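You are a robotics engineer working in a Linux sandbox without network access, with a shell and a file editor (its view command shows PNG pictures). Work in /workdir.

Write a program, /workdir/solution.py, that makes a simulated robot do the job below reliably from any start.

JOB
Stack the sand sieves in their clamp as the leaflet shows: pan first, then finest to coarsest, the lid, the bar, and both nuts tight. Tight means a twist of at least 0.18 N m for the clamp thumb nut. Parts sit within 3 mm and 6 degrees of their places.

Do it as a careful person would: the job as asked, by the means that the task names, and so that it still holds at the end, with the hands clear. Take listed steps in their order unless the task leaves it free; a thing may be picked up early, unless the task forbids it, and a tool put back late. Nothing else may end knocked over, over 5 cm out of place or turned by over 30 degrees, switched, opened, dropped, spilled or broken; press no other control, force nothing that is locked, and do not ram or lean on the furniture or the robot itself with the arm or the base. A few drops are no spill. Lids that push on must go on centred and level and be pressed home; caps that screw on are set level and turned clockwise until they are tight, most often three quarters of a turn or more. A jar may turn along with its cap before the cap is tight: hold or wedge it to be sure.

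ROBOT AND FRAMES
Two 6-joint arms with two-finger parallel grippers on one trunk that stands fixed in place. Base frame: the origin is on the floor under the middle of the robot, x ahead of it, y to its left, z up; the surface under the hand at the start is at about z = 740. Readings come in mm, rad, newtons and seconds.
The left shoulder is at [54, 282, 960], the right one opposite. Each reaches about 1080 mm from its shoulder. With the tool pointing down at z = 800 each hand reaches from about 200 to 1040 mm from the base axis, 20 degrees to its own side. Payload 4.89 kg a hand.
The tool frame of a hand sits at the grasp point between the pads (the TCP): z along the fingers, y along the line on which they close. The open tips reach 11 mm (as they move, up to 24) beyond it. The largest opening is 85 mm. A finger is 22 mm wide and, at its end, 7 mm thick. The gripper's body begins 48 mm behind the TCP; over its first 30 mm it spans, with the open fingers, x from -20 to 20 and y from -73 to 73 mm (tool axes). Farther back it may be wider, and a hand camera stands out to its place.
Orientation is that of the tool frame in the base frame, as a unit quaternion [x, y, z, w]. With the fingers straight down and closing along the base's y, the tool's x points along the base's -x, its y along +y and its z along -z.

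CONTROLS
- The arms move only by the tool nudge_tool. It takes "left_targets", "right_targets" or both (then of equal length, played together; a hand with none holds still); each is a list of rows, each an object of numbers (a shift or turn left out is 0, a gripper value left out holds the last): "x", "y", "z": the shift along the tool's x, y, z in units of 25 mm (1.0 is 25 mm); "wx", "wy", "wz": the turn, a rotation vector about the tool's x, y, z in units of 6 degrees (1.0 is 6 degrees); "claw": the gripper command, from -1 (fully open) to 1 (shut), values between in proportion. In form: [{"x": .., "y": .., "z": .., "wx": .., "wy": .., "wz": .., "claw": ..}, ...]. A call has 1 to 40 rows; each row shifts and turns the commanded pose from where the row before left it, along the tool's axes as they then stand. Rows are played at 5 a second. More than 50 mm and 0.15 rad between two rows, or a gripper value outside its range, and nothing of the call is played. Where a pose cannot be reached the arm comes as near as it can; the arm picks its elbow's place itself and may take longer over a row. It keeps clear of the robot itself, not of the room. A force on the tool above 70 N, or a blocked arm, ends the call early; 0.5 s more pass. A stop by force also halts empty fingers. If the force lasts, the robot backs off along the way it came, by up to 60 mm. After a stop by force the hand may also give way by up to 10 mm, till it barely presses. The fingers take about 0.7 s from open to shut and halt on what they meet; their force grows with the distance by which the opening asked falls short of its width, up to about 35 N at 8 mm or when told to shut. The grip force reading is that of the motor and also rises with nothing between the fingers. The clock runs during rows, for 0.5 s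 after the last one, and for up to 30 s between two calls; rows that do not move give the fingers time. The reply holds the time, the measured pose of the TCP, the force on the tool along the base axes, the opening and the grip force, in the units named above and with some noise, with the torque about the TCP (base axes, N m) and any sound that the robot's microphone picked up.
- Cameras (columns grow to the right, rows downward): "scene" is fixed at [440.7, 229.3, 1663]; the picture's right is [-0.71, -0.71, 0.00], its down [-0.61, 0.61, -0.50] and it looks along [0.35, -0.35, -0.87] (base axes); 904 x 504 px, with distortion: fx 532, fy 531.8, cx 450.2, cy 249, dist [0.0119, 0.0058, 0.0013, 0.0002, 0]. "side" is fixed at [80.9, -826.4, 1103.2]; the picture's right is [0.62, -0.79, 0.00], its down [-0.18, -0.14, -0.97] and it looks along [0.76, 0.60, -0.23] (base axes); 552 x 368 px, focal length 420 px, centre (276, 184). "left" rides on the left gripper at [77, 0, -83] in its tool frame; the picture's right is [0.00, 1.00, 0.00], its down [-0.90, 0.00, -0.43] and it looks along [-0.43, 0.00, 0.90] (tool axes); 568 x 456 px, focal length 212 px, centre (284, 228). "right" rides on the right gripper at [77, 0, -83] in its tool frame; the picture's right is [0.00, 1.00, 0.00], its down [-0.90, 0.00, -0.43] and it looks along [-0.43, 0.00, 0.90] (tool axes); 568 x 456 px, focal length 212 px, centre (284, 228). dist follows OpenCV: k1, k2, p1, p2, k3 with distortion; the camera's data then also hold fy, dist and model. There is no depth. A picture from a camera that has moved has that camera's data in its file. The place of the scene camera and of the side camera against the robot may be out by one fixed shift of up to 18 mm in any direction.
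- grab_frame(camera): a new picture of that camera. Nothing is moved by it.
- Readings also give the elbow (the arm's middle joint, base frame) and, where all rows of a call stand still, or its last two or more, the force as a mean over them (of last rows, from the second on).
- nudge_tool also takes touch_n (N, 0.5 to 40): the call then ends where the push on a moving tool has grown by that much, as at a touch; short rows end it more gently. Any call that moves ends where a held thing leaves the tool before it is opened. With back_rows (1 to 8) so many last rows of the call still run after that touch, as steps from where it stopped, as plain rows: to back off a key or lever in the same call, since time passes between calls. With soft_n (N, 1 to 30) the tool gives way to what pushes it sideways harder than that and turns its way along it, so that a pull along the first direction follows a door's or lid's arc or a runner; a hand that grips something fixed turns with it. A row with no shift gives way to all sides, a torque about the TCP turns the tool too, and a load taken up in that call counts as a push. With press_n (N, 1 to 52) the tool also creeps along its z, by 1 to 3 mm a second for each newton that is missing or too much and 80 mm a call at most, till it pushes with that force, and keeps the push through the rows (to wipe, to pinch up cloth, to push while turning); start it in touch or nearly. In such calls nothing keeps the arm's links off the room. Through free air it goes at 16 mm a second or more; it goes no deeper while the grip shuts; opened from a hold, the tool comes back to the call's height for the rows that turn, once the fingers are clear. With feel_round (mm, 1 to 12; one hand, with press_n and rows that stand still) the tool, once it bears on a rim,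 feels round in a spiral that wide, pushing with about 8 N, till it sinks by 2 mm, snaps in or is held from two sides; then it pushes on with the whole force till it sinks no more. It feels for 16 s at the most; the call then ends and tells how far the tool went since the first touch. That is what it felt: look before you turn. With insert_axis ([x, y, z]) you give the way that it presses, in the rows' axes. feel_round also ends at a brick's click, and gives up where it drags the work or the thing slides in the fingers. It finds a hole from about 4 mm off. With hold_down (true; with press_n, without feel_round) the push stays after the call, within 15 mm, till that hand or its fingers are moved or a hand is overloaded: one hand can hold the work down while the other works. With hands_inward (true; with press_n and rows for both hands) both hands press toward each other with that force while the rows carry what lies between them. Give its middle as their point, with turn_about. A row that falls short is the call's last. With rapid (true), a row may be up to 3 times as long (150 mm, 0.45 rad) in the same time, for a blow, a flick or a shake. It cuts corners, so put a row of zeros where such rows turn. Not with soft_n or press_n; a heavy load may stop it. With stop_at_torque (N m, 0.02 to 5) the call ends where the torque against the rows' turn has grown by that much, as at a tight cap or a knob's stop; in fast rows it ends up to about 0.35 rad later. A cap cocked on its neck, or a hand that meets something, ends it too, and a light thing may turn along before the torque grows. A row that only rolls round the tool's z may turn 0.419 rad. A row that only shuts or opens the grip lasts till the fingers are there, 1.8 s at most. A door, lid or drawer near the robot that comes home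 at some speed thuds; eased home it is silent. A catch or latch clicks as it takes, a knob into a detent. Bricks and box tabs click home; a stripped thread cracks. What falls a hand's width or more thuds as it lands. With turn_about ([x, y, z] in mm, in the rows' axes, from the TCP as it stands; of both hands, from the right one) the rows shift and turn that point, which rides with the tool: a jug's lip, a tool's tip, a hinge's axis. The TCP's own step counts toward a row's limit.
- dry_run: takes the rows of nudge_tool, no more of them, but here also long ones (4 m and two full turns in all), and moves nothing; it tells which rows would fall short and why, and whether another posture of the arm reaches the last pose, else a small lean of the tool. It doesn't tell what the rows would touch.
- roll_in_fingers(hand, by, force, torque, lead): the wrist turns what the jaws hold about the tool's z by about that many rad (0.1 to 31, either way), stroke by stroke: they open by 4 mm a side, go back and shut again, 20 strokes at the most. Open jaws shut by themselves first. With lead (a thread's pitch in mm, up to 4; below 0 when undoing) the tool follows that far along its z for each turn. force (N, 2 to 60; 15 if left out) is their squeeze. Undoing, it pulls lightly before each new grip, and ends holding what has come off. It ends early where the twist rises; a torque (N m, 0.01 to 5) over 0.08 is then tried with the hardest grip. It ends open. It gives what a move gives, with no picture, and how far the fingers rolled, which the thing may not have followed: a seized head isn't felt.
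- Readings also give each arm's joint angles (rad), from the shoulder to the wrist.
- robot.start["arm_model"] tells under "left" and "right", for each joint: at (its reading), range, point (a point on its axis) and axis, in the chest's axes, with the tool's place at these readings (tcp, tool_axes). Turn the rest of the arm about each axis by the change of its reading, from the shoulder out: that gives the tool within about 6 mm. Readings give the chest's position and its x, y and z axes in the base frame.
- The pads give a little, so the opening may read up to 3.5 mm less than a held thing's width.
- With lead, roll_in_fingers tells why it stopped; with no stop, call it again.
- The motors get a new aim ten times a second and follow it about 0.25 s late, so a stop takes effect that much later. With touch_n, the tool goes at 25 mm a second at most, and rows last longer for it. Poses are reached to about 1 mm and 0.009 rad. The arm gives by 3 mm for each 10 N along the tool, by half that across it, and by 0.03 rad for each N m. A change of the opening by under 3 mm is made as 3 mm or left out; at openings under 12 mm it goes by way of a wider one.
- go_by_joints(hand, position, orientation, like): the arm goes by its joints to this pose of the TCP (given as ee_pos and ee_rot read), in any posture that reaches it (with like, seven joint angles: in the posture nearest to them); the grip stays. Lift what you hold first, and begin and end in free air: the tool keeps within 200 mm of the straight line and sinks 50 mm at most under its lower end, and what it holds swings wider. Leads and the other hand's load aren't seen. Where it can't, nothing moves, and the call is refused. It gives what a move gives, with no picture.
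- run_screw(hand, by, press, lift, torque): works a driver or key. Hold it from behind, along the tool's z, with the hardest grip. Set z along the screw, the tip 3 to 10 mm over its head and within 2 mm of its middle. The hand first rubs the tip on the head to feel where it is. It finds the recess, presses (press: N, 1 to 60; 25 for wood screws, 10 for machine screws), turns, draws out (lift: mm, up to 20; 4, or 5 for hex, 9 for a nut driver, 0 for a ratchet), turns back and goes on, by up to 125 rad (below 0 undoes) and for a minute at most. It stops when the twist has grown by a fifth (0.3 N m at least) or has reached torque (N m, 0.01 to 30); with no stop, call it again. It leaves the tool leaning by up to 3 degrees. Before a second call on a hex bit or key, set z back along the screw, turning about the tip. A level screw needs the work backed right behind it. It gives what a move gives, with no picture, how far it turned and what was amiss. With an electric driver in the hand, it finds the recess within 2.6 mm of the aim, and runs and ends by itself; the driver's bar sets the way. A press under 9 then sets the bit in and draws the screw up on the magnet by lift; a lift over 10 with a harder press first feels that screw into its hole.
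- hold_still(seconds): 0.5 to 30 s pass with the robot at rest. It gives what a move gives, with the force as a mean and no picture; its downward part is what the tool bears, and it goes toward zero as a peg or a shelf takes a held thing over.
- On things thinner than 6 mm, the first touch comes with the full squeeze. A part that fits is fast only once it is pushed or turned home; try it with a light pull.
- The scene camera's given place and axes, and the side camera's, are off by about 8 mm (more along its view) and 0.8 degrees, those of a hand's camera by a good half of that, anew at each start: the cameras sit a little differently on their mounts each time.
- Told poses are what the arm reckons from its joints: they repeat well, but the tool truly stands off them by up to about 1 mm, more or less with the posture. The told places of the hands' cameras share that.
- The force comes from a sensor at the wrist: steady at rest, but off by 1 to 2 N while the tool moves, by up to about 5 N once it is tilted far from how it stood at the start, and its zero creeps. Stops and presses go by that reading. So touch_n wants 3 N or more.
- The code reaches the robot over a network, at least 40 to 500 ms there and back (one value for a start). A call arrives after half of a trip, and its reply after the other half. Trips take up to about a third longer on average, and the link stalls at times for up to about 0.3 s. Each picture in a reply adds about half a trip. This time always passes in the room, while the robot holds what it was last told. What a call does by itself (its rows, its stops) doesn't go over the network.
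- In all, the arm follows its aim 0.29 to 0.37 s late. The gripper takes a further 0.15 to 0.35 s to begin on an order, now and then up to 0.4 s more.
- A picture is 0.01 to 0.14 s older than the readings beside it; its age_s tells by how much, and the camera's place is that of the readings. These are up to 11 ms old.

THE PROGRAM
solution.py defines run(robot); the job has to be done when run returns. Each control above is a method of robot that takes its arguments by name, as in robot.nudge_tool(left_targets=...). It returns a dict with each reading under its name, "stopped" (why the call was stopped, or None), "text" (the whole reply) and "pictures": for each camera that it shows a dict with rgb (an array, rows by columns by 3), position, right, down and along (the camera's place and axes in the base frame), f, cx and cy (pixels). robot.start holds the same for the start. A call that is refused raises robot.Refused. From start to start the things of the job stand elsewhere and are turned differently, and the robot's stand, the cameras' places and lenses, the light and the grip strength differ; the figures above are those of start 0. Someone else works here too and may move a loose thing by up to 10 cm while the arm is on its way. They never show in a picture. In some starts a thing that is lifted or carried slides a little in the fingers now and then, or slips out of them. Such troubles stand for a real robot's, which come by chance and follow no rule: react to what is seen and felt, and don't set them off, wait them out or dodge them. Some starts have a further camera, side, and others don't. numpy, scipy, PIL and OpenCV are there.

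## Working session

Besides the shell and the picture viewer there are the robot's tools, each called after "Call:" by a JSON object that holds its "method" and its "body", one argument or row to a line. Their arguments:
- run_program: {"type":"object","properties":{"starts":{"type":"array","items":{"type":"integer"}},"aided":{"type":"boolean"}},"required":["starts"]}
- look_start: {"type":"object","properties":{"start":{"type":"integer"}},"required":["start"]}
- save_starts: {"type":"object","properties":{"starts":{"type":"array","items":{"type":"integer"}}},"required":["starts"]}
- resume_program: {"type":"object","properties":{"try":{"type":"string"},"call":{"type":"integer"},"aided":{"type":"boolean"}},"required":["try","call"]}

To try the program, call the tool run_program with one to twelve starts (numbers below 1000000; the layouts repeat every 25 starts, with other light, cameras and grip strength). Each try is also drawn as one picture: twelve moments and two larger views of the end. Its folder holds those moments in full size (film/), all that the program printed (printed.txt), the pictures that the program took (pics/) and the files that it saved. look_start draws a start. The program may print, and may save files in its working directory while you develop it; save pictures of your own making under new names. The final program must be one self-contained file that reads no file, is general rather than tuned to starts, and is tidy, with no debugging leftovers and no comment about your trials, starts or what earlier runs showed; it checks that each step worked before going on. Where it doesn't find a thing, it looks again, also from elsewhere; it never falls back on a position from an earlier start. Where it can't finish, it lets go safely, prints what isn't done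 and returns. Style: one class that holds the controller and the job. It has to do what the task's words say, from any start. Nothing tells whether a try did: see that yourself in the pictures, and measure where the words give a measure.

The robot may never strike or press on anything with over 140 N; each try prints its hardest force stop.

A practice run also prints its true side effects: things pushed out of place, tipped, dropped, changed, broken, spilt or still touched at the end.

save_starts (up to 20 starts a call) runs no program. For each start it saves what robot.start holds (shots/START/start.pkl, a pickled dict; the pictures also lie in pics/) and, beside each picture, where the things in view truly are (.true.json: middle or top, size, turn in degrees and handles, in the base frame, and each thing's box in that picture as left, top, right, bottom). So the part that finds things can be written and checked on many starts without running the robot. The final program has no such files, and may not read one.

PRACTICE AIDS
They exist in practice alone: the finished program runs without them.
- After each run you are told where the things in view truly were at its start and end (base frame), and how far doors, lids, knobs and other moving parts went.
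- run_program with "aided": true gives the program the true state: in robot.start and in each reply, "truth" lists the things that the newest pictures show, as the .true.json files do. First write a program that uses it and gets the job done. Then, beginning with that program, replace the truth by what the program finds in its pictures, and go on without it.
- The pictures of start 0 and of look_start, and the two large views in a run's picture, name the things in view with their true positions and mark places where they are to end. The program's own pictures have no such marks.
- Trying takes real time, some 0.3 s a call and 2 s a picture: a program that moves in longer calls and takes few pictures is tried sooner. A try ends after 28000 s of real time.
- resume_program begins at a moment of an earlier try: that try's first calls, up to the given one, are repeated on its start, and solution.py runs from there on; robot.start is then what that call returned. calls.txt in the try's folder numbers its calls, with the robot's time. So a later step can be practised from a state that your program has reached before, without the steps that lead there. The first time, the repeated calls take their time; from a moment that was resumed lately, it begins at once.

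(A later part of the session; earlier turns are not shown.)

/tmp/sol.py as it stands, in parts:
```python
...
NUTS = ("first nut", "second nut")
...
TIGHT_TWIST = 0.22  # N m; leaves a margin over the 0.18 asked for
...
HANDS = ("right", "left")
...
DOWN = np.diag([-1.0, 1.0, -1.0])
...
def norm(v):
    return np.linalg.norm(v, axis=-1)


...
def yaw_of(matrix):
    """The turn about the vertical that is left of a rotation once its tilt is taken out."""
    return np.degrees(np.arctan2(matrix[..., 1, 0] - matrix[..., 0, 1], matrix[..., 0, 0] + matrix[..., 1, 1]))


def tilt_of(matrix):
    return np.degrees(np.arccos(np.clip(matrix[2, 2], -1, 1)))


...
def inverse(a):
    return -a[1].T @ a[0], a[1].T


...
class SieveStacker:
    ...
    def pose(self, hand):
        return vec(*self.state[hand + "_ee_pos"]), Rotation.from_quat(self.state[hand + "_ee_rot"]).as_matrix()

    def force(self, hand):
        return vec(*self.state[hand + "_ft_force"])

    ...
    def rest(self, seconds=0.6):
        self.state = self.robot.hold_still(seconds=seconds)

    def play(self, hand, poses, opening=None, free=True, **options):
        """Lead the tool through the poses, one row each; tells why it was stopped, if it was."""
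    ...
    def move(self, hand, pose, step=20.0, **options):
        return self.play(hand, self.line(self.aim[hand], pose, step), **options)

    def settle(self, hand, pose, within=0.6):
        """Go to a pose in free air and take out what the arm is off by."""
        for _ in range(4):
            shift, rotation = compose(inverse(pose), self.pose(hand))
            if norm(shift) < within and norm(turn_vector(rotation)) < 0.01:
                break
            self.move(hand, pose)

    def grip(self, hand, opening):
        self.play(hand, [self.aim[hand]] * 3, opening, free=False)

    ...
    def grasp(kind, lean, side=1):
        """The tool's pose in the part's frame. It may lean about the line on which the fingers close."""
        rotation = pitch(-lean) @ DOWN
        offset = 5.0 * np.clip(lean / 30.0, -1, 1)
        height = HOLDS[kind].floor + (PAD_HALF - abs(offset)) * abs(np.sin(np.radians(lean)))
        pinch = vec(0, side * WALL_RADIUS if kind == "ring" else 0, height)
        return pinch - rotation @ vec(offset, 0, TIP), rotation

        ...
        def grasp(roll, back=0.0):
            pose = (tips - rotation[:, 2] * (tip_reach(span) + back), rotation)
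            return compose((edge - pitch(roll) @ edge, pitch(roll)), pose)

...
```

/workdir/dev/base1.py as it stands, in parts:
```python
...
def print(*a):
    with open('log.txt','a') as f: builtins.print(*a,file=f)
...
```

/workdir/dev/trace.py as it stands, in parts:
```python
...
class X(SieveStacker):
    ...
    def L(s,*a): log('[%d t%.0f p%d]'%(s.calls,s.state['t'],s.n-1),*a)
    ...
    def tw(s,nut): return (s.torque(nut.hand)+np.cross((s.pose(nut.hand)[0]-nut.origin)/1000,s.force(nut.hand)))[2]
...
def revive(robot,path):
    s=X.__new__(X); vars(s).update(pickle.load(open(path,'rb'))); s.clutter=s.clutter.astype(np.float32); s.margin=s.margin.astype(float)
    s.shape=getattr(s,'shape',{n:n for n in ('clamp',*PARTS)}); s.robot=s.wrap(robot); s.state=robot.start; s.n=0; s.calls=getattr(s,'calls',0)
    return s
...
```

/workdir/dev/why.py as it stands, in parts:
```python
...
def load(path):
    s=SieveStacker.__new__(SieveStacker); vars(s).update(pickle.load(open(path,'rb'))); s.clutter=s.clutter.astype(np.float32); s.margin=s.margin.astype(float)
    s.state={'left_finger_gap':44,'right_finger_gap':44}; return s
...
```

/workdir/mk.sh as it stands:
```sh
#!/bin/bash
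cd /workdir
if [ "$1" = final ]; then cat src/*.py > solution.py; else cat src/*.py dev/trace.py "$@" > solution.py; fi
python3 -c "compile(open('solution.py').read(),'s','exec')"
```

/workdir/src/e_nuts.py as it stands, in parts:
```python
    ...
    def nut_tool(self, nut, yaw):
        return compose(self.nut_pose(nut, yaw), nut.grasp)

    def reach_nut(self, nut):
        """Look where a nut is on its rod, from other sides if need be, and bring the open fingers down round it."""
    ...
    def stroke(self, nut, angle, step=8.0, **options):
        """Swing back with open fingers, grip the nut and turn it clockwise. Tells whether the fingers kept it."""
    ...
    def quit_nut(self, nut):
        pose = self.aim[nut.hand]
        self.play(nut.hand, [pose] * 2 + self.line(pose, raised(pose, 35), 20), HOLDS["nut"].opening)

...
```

```bash
cd /workdir && for d in runs/051_*; do echo == $d; grep -h "forced\|STOP\|NOWAY\|reach_nut\|END\|STROKES\|SOUND" $d/log.txt | grep -v SEARCH | cut -c1-230; done; grep -h END runs/039_*/log.txt runs/038_*/log.txt | cut -c1-200; ./mk.sh final; awk 'length>120' solution.py; grep -n "truth\|pickle\|open(" solution.py
```

```text
== runs/051_start8043
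[273 t472 p72] STROKES first nut right lean 0 90.0 180.0
[275 t476 p73]    forced miss first nut [812.5, -348.9, 937.2] yaw 90
[281 t486 p76] STROKES first nut right lean 0 90.0 180.0
[358 t706 p84] STROKES second nut right lean 20 60.0 110.0
[360 t710 p85]    forced miss second nut [960.9, -336.3, 937.1] yaw 60
[366 t719 p88] STROKES second nut right lean 20 60.0 110.0
[368 t724 p89]    forced miss second nut [961.9, -336.9, 936.9] yaw 5
[374 t734 p92] STROKES second nut right lean 20 60.0 110.0
[459 t970 p94]    forced miss second nut [961.1, -336.7, 931.6] yaw 60
[465 t980 p97] STROKES second nut right lean 20 60.0 110.0
[467 t985 p98]    forced miss second nut [961.7, -336.9, 931.4] yaw 5
[473 t995 p101] STROKES second nut right lean 20 60.0 110.0
[475 t999 p102]    forced miss second nut [961.5, -337.6, 931.4] yaw -50
[481 t1011 p105] STROKES second nut right lean 20 60.0 110.0
[483 t1017 p106]    forced miss second nut [961.6, -336.7, 931.5] yaw 32
[489 t1026 p109] STROKES second nut right lean 20 60.0 110.0
[544 t1175 p115] END 9 -(3,8,y70) -(7,12,y140) 10(24,-21,y-68) 0(8,-7,y0) 10(20,-18,y-144) 3(18,-23,y-41)  1210s
== runs/051_start8181
[338 t544 p82] STROKES first nut right lean 0 100.0 180.0
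[340 t547 p83]    forced miss first nut [839.3, -106.2, 937.0] yaw 100
[346 t556 p86] STROKES first nut right lean 0 100.0 180.0
[418 t758 p94] STROKES second nut right lean 20 70.0 120.0
[420 t761 p95]    forced miss second nut [935.5, -219.4, 937.0] yaw 70
[426 t769 p98] STROKES second nut right lean 20 70.0 120.0
[428 t774 p99]    forced miss second nut [934.9, -218.7, 937.0] yaw 10
[434 t783 p102] STROKES second nut right lean 20 70.0 120.0
[511 t999 p104]    forced miss second nut [935.4, -218.6, 931.3] yaw 70
[517 t1008 p107] STROKES second nut right lean 20 70.0 120.0
[519 t1012 p108]    forced miss second nut [934.9, -218.8, 931.4] yaw 10
[525 t1022 p111] STROKES second nut right lean 20 70.0 120.0
[527 t1026 p112]    forced miss second nut [935.8, -217.6, 931.2] yaw -50
[533 t1037 p115] STROKES second nut right lean 20 70.0 120.0
[535 t1043 p116]    forced miss second nut [934.9, -218.6, 931.2] yaw 40
[541 t1051 p119] STROKES second nut right lean 20 70.0 120.0
[607 t1206 p125] END 9 -(2,8,y175) -(8,10,y-49) 11(9,-9,y34) 14(24,-19,y173) 10(10,-19,y-14) 16(23,-21,y132)  1280s
== runs/051_start8260
[303 t538 p76] STROKES first nut right lean 10 80.0 140.0
[305 t542 p77]    forced miss first nut [924.5, -309.8, 936.9] yaw 80
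[311 t551 p80] STROKES first nut right lean 10 80.0 140.0
[401 t781 p88] STROKES second nut right lean 20 80.0 130.0
[403 t784 p89]    forced miss second nut [917.1, -162.3, 937.1] yaw 80
[409 t793 p92] STROKES second nut right lean 20 80.0 130.0
[411 t798 p93]    forced miss second nut [918.1, -162.0, 937.0] yaw 15
[417 t808 p96] STROKES second nut right lean 20 80.0 130.0
[497 t1026 p98]    forced miss second nut [916.6, -162.2, 931.4] yaw 80
[503 t1034 p101] STROKES second nut right lean 20 80.0 130.0
[505 t1040 p102]    forced miss second nut [918.1, -161.8, 931.5] yaw 15
[511 t1049 p105] STROKES second nut right lean 20 80.0 130.0
[513 t1053 p106]    forced miss second nut [918.6, -162.3, 931.4] yaw -50
[519 t1065 p109] STROKES second nut right lean 20 80.0 130.0
[521 t1071 p110]    forced miss second nut [917.6, -161.7, 931.5] yaw 48
[527 t1080 p113] STROKES second nut right lean 20 80.0 130.0
[590 t1233 p119] END 9 -(-1,0,y47) -(7,10,y-81) 13(17,-10,y-93) 13(22,-23,y140) 13(11,-16,y-156) 18(24,-17,y112)  1305s
[496 t1045 p88] END 9 -(4,4,y-108) -(-2,15,y-153) 1(42,-27,y112) 1(41,-34,y68) 1(28,-24,y28) 0(17,-16,y8)  1101s
[538 t1038 p86] END 9 -(1,2,y25) -(-9,-0,y-27) 6(21,-30,y-114) 1(-3,-21,y-168) 6(26,-19,y159) 9(14,-19,y144)  1059s
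[426 t1010 p87] END 9 -(4,4,y-172) -(10,15,y11) 6(30,-15,y48) 1(22,-29,y-127) 7(31,-30,y-51) 7(32,-24,y174)  1074s
[496 t1026 p94] END 9 -(2,4,y69) -(9,14,y-132) 0(16,-13,y-67) 0(9,-11,y88) 1(6,-13,y-146) 5(17,-19,y47)  1029s
[518 t1139 p82] END 9 -(15,11,y-20) -(17,14,y127) 1(43,-20,y-157) 2(20,-15,y-12) 1(43,-18,y128) 10(30,-18,y-56)  1168s
[528 t986 p83] END 9 -(3,9,y83) -(2,9,y-104) 1(37,-19,y-58) 7(29,-31,y116) 1(45,-17,y-146) 1(45,-36,y47)  1094s
[488 t1007 p91] END 9 -(3,4,y131) -(5,8,y-39) 1(43,-29,y-9) 2(12,-25,y180) 1(40,-26,y-91) 10(27,-22,y134)  1070s
[512 t1152 p93] END 9 -(7,3,y51) -(5,12,y-23) 17(34,-22,y-87) 0(26,-18,y-163) 18(40,-14,y-171) 0(-2,-10,y147)  1182s
[640 t1252 p123] END 9 -(6,4,y71) -(10,21,y82) 14(30,-23,y-67) 11(19,-19,y-57) 16(38,-19,y-139) 16(20,-14,y-85)  1225s
[495 t944 p84] END 9 -(1,4,y-62) -(-4,7,y-35) 0(0,-10,y158) 1(-5,-20,y-175) 1(4,-9,y91) 7(2,-20,y144)  1018s
[476 t1022 p84] END 9 -(11,4,y-156) -(11,13,y-101) 1(25,-5,y62) 3(19,-27,y119) 0(18,-5,y-1) 9(28,-28,y72)  1080s
[525 t1197 p87] END 9 -(9,5,y128) -(21,8,y-60) 1(34,-18,y-13) 5(19,-18,y167) 1(29,-15,y-74) 11(30,-16,y141)  1245s
[509 t1161 p92] END 9 - - 22 - 24 0 1 1  1250s
[496 t1058 p87] END 9 - - 7 16 7 1  1166s
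[498 t1062 p84] END 9 - - 14 -0 15 2  1117s
[446 t972 p87] END 9 - - 1 15 1 1  1041s
[479 t908 p82] END 9 - - 1 1 1 2  1034s
[508 t1127 p103] END 9 - - 1 1 1 7  1195s
[489 t924 p84] END 9 - - 1 4 1 9  1067s
[489 t1085 p86] END 9 - 30 2 1 1  1134s
[462 t916 p87] END 9 - - 9 0 10 3  999s
[467 t922 p82] END 9 - - 17 1 1 1  1047s
[499 t1005 p86] END 9 - - 10 0 10 2  1087s
[456 t978 p82] END 9 - - 1 11 1 16  1031s
```

```bash
cd /workdir && ls runs/051_start8181/state_* runs/051_start8260/state_*; cat dev/x_res.py; cat dev/x10.py | head -30; tail -4 runs/051_start8181/calls.txt
```

```text
runs/051_start8181/state_124.pkl
runs/051_start8181/state_156.pkl
runs/051_start8181/state_193.pkl
runs/051_start8181/state_26.pkl
runs/051_start8181/state_290.pkl
runs/051_start8181/state_314.pkl
runs/051_start8181/state_338.pkl
runs/051_start8181/state_393.pkl
runs/051_start8181/state_418.pkl
runs/051_start8181/state_509.pkl
runs/051_start8181/state_62.pkl
runs/051_start8181/state_96.pkl
runs/051_start8260/state_126.pkl
runs/051_start8260/state_159.pkl
runs/051_start8260/state_190.pkl
runs/051_start8260/state_221.pkl
runs/051_start8260/state_248.pkl
runs/051_start8260/state_26.pkl
runs/051_start8260/state_303.pkl
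runs/051_start8260/state_374.pkl
runs/051_start8260/state_401.pkl
runs/051_start8260/state_495.pkl
runs/051_start8260/state_59.pkl
runs/051_start8260/state_87.pkl

def run(robot):
    s=revive(robot,'/workdir/runs/028_start144/state_225.pkl'); s.aim={k:s.pose(k) for k in HANDS}; s.take_stock=lambda:None; t0=time.time()
    X.dump=lambda s,t,f=X.dump:(vars(s).pop('take_stock',0),f(s,t))
    try: s.work()
    except Exception: log(traceback.format_exc()); raise
    s.L('END',s.stacked,'%.0fs'%(time.time()-t0))
def run(robot):
    s=X(robot); s.take_stock(); s.L('in reach',s.clamp_in_reach()); s.clamp_in_reach=lambda: False
    s.fetch_clamp()
604 1195.8 s nudge_tool
605 1200.1 s nudge_tool
606 1202.1 s nudge_tool
607 1205.7 s nudge_tool
```

```bash
cd /workdir && cat > dev/x14.py <<'EOF'

def run(robot):
    s=revive(robot,'/workdir/runs/051_start8181/state_509.pkl'); s.aim={k:s.pose(k) for k in HANDS}
    for name in NUTS[::-1]:
        nut=s.nuts[name]; nut.turned=3000; hand=nut.hand
        for sign in (1,-1):
            s.reach_nut(nut); s.settle(hand,s.nut_tool(nut,nut.first_yaw))
            if sign<0: s.play(hand,[s.nut_tool(nut,nut.first_yaw-a) for a in range(0,41,5)]); s.settle(hand,s.nut_tool(nut,nut.first_yaw-40))
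            s.rest(1.0); t0=s.tw(nut); F0=s.force(hand); s.L('M',name,sign,'yaw',nut.ty,'lean %.0f'%tilt_of(nut.grasp[1]@DOWN))
            s.grip(hand,0); pivot,axes=inverse(nut.grasp); out=[]
            for k in range(14):
                s.rest(0.6); out.append('%.0f(%.0f)'%(100*(s.tw(nut)-t0),norm(s.force(hand)-F0)))
                row=dict(zip(("wx","wy","wz"),(-sign*axes[:,2]*2.0/6).tolist()))
                s.state=s.robot.nudge_tool(**{hand+"_targets":[row]},turn_about=pivot.tolist())
            s.aim[hand]=s.pose(hand); s.L('M',' '.join(out),'grip',s.state[hand+'_grip_force'])
            s.quit_nut(nut)
        s.reach_nut(nut); s.L('M yaw',nut.ty); s.stroke(nut,60,soft_n=2); s.stroke(nut, 30, 2.0, stop_at_torque=TIGHT_TWIST); s.quit_nut(nut)
EOF
./mk.sh dev/x14.py
```

```text
(no output)
```

Call:
{"method": "resume_program", "body": {
  "try": "051_start8181",
  "call": 607,
  "aided": true
}}

```text
start 8181: the program ran to its end; ended at 1439 s after 171 calls; force stops 0; side effects: none; picture: runs/052_start8181/film.png
truly, at the start (base frame, mm): sieve clamp middle [888.0, -162.0, 841.0], turned 131.0 degrees; catch pan middle [744.0, -404.0, 757.0], turned 80.0 degrees; blue sieve middle [898.0, 67.0, 757.0], turned -56.0 degrees; green sieve middle [735.0, -586.0, 757.0], turned 112.0 degrees; yellow sieve middle [713.0, 95.0, 757.0], turned 99.0 degrees; red sieve middle [911.0, -369.0, 757.0], turned -145.0 degrees; sieve lid middle [1063.0, 209.0, 753.0], turned 31.0 degrees; clamp bar middle [696.0, -182.0, 757.0], turned -110.0 degrees; clamp thumb nut middle [768.0, -7.0, 747.0], turned 169.0 degrees; clamp thumb nut middle [842.0, -554.0, 747.0], turned 31.0 degrees
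truly, at the end (base frame, mm): sieve clamp middle [888.0, -162.0, 841.0], turned 130.0 degrees; catch pan middle [888.0, -161.0, 769.0], turned 45.0 degrees; blue sieve middle [887.0, -161.0, 796.0], turned -90.0 degrees; green sieve middle [887.0, -161.0, 823.0], turned 91.0 degrees; yellow sieve middle [887.0, -162.0, 850.0], turned 22.0 degrees; red sieve middle [887.0, -162.0, 877.0], turned -151.0 degrees; sieve lid middle [887.0, -162.0, 900.0], turned 18.0 degrees; clamp bar middle [887.0, -162.0, 914.0], turned 131.0 degrees; clamp thumb nut middle [840.0, -106.0, 938.0], turned 130.0 degrees; clamp thumb nut middle [936.0, -218.0, 938.0], turned -12.0 degrees; sieve leaflet middle [1175.0, -135.0, 873.0], turned -97.0 degrees
```

```bash
cd /workdir && grep -h "\] M" runs/052_*/log.txt
```

```text
[522 t1230 p4] M second nut 1 yaw -15 lean 20
[551 t1263 p4] M -2(3) 7(5) 3(6) -3(6) 5(5) 5(3) 9(5) 14(5) 13(6) 12(3) 15(5) 12(4) 10(7) 6(3) grip 20.7
[557 t1274 p5] M second nut -1 yaw -17 lean 20
[586 t1307 p5] M 2(2) -13(2) -15(0) -9(2) -11(1) -6(1) -8(1) -5(1) -8(1) -8(2) -4(1) -2(1) -3(2) -2(1) grip 20.3
[590 t1314 p6] M yaw -12
[600 t1334 p7] M first nut 1 yaw 130 lean 0
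[629 t1368 p7] M 1(2) 8(1) 9(1) 2(1) -1(1) -0(1) 0(1) 4(2) 11(2) 8(2) 22(1) 16(1) 13(2) 15(1) grip 20.7
[639 t1383 p8] M first nut -1 yaw 126 lean 0
[668 t1416 p8] M -4(2) -5(1) -8(1) -5(1) -4(1) -4(1) -6(4) -5(3) -2(3) 3(4) 1(4) -6(3) -6(6) -9(4) grip 20.4
[672 t1422 p9] M yaw 131
```

```bash
cd /workdir && cat dev/turns.py; python - <<'EOF'
import pickle
d=pickle.load(open('/workdir/runs/051_start8181/p120.pkl','rb')); print(d['tag'],d['read']); print([t for t in d['truth'] if 'nut' in t['name']])
EOF
```

```text
from inh import *
def one(run):
    seq={}; g=[]
    for f in sorted(glob.glob(f'../runs/{run}/p[0-9]*.pkl'))[50:]:
        d=pickle.load(open(f,'rb'))
        if d['tag'].startswith('check_load') and 'nut' in d['tag']: g.append(d['read'][d['cam']+'_grip_force'])
        if d['tag'].startswith('reach_nut'):
            for t in d['truth']:
                if 'nut' in t['name'] and t['centre'][2]>930:
                    key=next((k for k in seq if norm(vec(*k)-t['centre'])<30),tuple(t['centre'])); q=seq.setdefault(key,[])
                    if not q or q[-1]!=t['yaw']: q.append(t['yaw'])
    lean=[l.split('lean ')[1].split()[0] for l in open(f'../runs/{run}/log.txt') if 'STROKES' in l]
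    return np.median(g) if g else 0,run[-3:],lean,[[int((q[0]-y+170)%360-170) for y in q[-4:]] for q in seq.values()]
if __name__=='__main__':
    for r in sorted(Pool(4).map(one,[r for r in sorted(os.listdir('../runs')) if r[:3] in sys.argv[1:]])): print('%.0f'%r[0],*r[1:])
reach_nut  {'left_ee_pos': [460.9, 420.3, 1049.8], 'left_ee_rot': [0.002, 1.0, 0.001, 0.0], 'left_ft_force': [0.4, -0.3, 0.6], 'left_ft_torque': [0.05, 0.08, 0.02], 'left_finger_gap': 85.2, 'left_grip_force': 0.1, 'left_joint angles': [-0.34, -0.251, 0.0, 2.028, 1.775, 1.573, -0.344], 'left_elbow': [-37.9, 378.0, 1372.0], 'right_ee_pos': [929.2, -216.7, 994.9], 'right_ee_rot': [0.169, 0.971, -0.029, 0.17], 'right_ft_force': [0.6, 0.2, 0.1], 'right_ft_torque': [-0.01, 0.08, -0.01], 'right_finger_gap': 44.9, 'right_grip_force': 0.1, 'right_joint angles': [0.12, 0.883, 0.0, 0.784, 1.979, 1.723, 0.442], 'right_elbow': [385.0, -374.1, 1230.0]}
[{'name': 'clamp thumb nut', 'centre': [840.0, -106.0, 938.0], 'size': [28.0, 28.0, 14.0], 'yaw': -49.0, 'tilt': 0, 'foot_top_z': [931.0, 945.0]}, {'name': 'clamp thumb nut', 'centre': [936.0, -218.0, 938.0], 'size': [28.0, 28.0, 14.0], 'yaw': 175.0, 'tilt': 0, 'foot_top_z': [931.0, 945.0]}]
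```

```bash
cd /workdir/dev && python turns.py 026 028 029 034 038 039 041 043 051
```

```text
0 150 [] []
0 151 [] []
0 152 [] []
0 153 [] []
0 154 [] []
0 155 [] []
0 200 [] []
0 202 [] []
0 203 [] []
0 204 [] []
0 206 [] []
0 209 [] []
0 t24 [] []
0 t49 [] []
21 181 ['0', '0', '20', '20', '20', '20', '20', '20', '20'] [[0, -146, -8, 33], [-130, 11, 59, 60]]
21 300 ['0', '10'] [[-9, -10, 120, 176], [-148, -8, 87, 89]]
21 332 ['30', '0'] [[-150, -149, -9, 32], [-143, -3, 64, 65]]
21 306 ['0', '20'] [[0, -148, -15, 28], [-121, 19, 59, 60]]
22 116 ['20', '10'] [[50, -148, -13, 27], [-148, -10, 64, 65]]
22 112 ['0', '20'] [[-147, -148, -8, 28], [-115, 27, 64, 65]]
23 311 ['0', '0'] [[0, -146, -9, 29], [-142, -2, 68, 69]]
23 110 ['20', '10'] [[-34, -155, -16, 27], [-146, -4, 65, 66]]
23 406 ['0', '20'] [[0, -143, -6, 38], [-134, 3, 64, 65]]
24 103 ['0', '0'] [[0, -142, -2, 40], [-142, -2, 72, 73]]
24 210 ['20', '10'] [[0, -132, 0, 39], [-145, -4, 60, 61]]
24 119 ['0', '20'] [[0, -144, -8, 30], [-145, -8, 56, 57]]
24 260 ['10', '10', '20', '20', '20', '20', '20', '20', '20'] [[0, -143, -4, 24], [0, -143, -3, 60]]
24 007 ['30', '0'] [[0, -161, -27, 21], [0, -151, -10, 71]]
25 107 ['30', '0'] [[0, -157, -25, 22], [0, -148, -6, 70]]
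25 108 ['0', '0'] [[-144, -143, -4, 38], [0, -143, -3, 74]]
26 043 ['0', '0', '20', '20', '20', '20', '20', '20', '20'] [[0, -144, -4, 37], [0, -145, -7, 69]]
26 109 ['0', '20'] [[0, -144, -5, 39], [-139, 2, 68, 69]]
26 201 ['20', '0'] [[0, 183, -38, 32], [-147, -7, 72, 73]]
26 106 ['20', '0'] [[-142, -5, -6, 27], [0, -148, -7, 71]]
26 302 ['0', '20'] [[0, -144, -4, 38], [-145, -5, 70, 71]]
27 417 ['0', '30'] [[0, -145, -10, 34], [-140, 2, 69, 70]]
27 t22 ['20', '0'] [[0, -137, 3, 51], [-142, -2, 83, 84]]
28 337 ['0', '30'] [[0, -148, -8, 39], [-129, 13, 76, 77]]
28 403 ['0', '0'] [[0, -145, -9, 34], [0, -146, -6, 78]]
29 330 ['20', '0'] [[0, -123, 16, 44], [-143, -5, 67, 68]]
29 313 ['30', '0'] [[0, -143, -2, 46], [-145, -6, 81, 82]]
30 315 ['0', '0'] [[0, -142, -2, 39], [-144, -8, 71, 72]]
30 132 ['30', '0'] [[0, -159, -19, 34], [0, -143, -3, 81]]
30 144 ['0', '20'] [[0, -144, -4, 51], [-149, -9, 72, 73]]
31 303 ['0', '0'] [[0, -143, -3, 45], [-143, -3, 80, 81]]
31 301 ['0', '20'] [[0, -148, -10, 38], [-131, 9, 78, 79]]
31 310 ['20', '10'] [[0, -150, -11, 41], [-139, 1, 89, 90]]
32 111 ['0', '0'] [[0, -144, -4, 50], [0, -143, -3, 85]]
32 318 ['0', '20'] [[0, -144, -7, 44], [-120, 17, 93, 94]]
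32 318 ['20', '0'] [[0, -136, 5, 51], [-144, -4, 78, 79]]
33 319 ['0', '20'] [[0, -146, -6, 44], [-144, -6, 78, 79]]
33 309 ['0', '20'] [[0, -149, -12, 40], [0, -112, 30, 87]]
33 341 ['20', '10'] [[0, -107, 26, 52], [-140, 1, 62, 63]]
34 307 ['30', '0'] [[0, -129, 11, 52], [0, -146, -6, 82]]
34 316 ['10', '20'] [[0, -135, 4, 48], [-144, -7, 68, 69]]
35 114 ['0', '0'] [[0, -143, -3, 73], [-143, -3, 107, 130]]
35 314 ['0', '0'] [[0, -143, -5, 54], [-145, -5, 94, 95]]
35 118 ['20', '0'] [[0, -163, -25, 44], [0, -148, -7, 87]]
35 308 ['0', '0'] [[0, -146, -7, 51], [-143, -3, 98, 99]]
36 312 ['30', '0'] [[0, -132, 7, 67], [-143, -3, 81, 84]]
37 208 ['0', '0'] [[0, -146, -6, 59], [0, -145, -5, 98]]
37 212 ['0', '30'] [[0, -143, -3, 58], [-131, 11, 96, 100]]
37 113 ['0', '30'] [[-142, -2, 62, 61], [-141, -2, 81, 82]]
37 305 ['0', '20'] [[0, -143, -3, 57], [-156, -10, 78, 80]]
38 211 ['0', '0', '0'] [[0, -144, -4, 58], [-144, -3, 94, 95]]
39 317 ['0', '30'] [[-142, -143, -3, 66], [-130, 11, 99, 101]]
39 304 ['0', '0'] [[0, -141, -2, 63], [-141, -1, 92, 94]]
39 142 ['0', '30'] [[0, -143], [-66, 29, 124, 119]]
39 117 ['0', '30'] [[0, -145, -8, 53], [-141, 0, 97, 99]]
41 143 ['20', '0'] [[0, -141, -1, 70], [-144, -3, 87, 88]]
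42 411 ['0', '0'] [[-145, -5, -6, 91], [-143, -3, 99, 116]]
42 430 ['0', '20'] [[0, -143, -5, 68], [-132, 8, 103, 105]]
43 205 ['20', '0'] [[0, -159, -21, 58], [-141, -1, 100, 101]]
43 115 ['0', '0'] [[0, -142, -5, 72], [-142, -2, 88, 93]]
45 105 ['0', '20'] [[0, -141, -2, 79], [-144, -4, 99, 105]]
```

```bash
cd /workdir && cat > dev/x14.py <<'EOF'

def run(robot):
    s=revive(robot,'/workdir/runs/051_start8181/state_509.pkl'); s.aim={k:s.pose(k) for k in HANDS}
    for name in NUTS[::-1]:
        nut=s.nuts[name]; nut.turned=3000; hand=nut.hand
        s.reach_nut(nut); s.L('M',name,'yaw',nut.ty,'lean %.0f'%tilt_of(nut.grasp[1]@DOWN)); pivot,axes=inverse(nut.grasp)
        for shut,ths in ((0,(.03,.05,.07,.1,.14)),(1,(.22,.26,.30,.35,.42,.5,.6))):
            out=[]
            for th in ths:
              for rep in range(2):
                s.grip(hand,44); s.move(hand,s.nut_tool(nut,nut.first_yaw)); s.settle(hand,s.nut_tool(nut,nut.first_yaw))
                if shut: s.grip(hand,0); s.rest(0.6)
                row=dict(zip(("wx","wy","wz"),(-axes[:,2]*2.0/6).tolist()))
                s.state=s.robot.nudge_tool(**{hand+"_targets":[row]*15},turn_about=pivot.tolist(),stop_at_torque=th); s.aim[hand]=s.pose(hand)
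                out.append('%.2f:%s'%(th,'%.0f'%(nut.first_yaw-yaw_of(s.pose(hand)[1]@axes)) if s.state['stopped'] else '-'))
                if s.state['stopped']: last=s.state['stopped']
            s.L('M shut',shut,' '.join(out))
        s.L('M',last)
        s.quit_nut(nut); s.reach_nut(nut); s.L('M yaw',nut.ty)
        if name==NUTS[0]:
            for tq in (.22,.3,.45):
                s.state=s.robot.roll_in_fingers(hand=hand,by=1.5,force=60,torque=tq,lead=1.0); s.aim[hand]=s.pose(hand)
                s.L('M roll',tq,s.state['stopped'],[l[:400] for l in s.state['text'].split('\n') if not l.startswith(('left_','right_','chest','t:'))])
                s.quit_nut(nut); s.reach_nut(nut); s.L('M yaw',nut.ty)
        s.quit_nut(nut)
EOF
./mk.sh dev/x14.py
```

```text
(no output)
```

Call:
{"method": "resume_program", "body": {
  "try": "051_start8181",
  "call": 607,
  "aided": true
}}

```text
start 8181: the program ran to its end; ended at 1763 s after 269 calls; force stops 0; side effects: none; picture: runs/053_start8181/film.png
truly, at the start (base frame, mm): sieve clamp middle [888.0, -162.0, 841.0], turned 131.0 degrees; catch pan middle [744.0, -404.0, 757.0], turned 80.0 degrees; blue sieve middle [898.0, 67.0, 757.0], turned -56.0 degrees; green sieve middle [735.0, -586.0, 757.0], turned 112.0 degrees; yellow sieve middle [713.0, 95.0, 757.0], turned 99.0 degrees; red sieve middle [911.0, -369.0, 757.0], turned -145.0 degrees; sieve lid middle [1063.0, 209.0, 753.0], turned 31.0 degrees; clamp bar middle [696.0, -182.0, 757.0], turned -110.0 degrees; clamp thumb nut middle [768.0, -7.0, 747.0], turned 169.0 degrees; clamp thumb nut middle [842.0, -554.0, 747.0], turned 31.0 degrees
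truly, at the end (base frame, mm): sieve clamp middle [887.0, -162.0, 841.0], turned 130.0 degrees; catch pan middle [888.0, -161.0, 769.0], turned 45.0 degrees; blue sieve middle [887.0, -161.0, 796.0], turned -90.0 degrees; green sieve middle [887.0, -161.0, 823.0], turned 91.0 degrees; yellow sieve middle [887.0, -163.0, 850.0], turned 22.0 degrees; red sieve middle [887.0, -162.0, 877.0], turned -151.0 degrees; sieve lid middle [887.0, -162.0, 900.0], turned 18.0 degrees; clamp bar middle [887.0, -162.0, 914.0], turned 131.0 degrees; clamp thumb nut middle [839.0, -106.0, 938.0], turned 120.0 degrees; clamp thumb nut middle [935.0, -218.0, 938.0], turned -21.0 degrees; sieve leaflet middle [1175.0, -135.0, 873.0], turned -97.0 degrees
```

```bash
cd /workdir && grep -h "\] M" runs/053_*/log.txt
```

```text
[512 t1212 p0] M second nut yaw -15 lean 20
[543 t1281 p0] M shut 0 0.03:- 0.03:8 0.05:- 0.05:- 0.07:- 0.07:- 0.10:- 0.10:- 0.14:- 0.14:-
[620 t1436 p0] M shut 1 0.22:11 0.22:12 0.26:12 0.26:12 0.30:- 0.30:13 0.35:- 0.35:- 0.42:- 0.42:- 0.50:- 0.50:- 0.60:- 0.60:-
[620 t1436 p0] M stopped in row 8 (right hand): the torque grew by the amount asked; the commanded pose is now the measured one
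[624 t1443 p1] M yaw -21
[628 t1449 p2] M first nut yaw 130 lean 0
[677 t1538 p2] M shut 0 0.03:- 0.03:- 0.05:- 0.05:- 0.07:- 0.07:- 0.10:- 0.10:- 0.14:- 0.14:-
[758 t1700 p2] M shut 1 0.22:16 0.22:17 0.26:17 0.26:18 0.30:18 0.30:- 0.35:- 0.35:- 0.42:- 0.42:- 0.50:- 0.50:- 0.60:- 0.60:-
[758 t1700 p2] M stopped in row 11 (right hand): the torque grew by the amount asked; the commanded pose is now the measured one
[762 t1707 p3] M yaw 122
[763 t1722 p3] M roll 0.22 the twist at the wrist rose to the torque asked for ['fingers rolled: 0.349', 'strokes: 2', 'stopped: the twist at the wrist rose to the torque asked for']
[767 t1728 p4] M yaw 122
[768 t1738 p4] M roll 0.3 None ['fingers rolled: 1.501', 'strokes: 2']
[772 t1745 p5] M yaw 121
[773 t1754 p5] M roll 0.45 None ['fingers rolled: 1.501', 'strokes: 2']
[777 t1761 p6] M yaw 120
```

```bash
cd /workdir && ./mk.sh final && awk 'length>120' solution.py; grep -n "truth\|pickle\|open(" solution.py; cp solution.py final_v3.py; tail -5 solution.py
```

```text
                self.clear_away(hand)


def run(robot):
    SieveStacker(robot).work()
```

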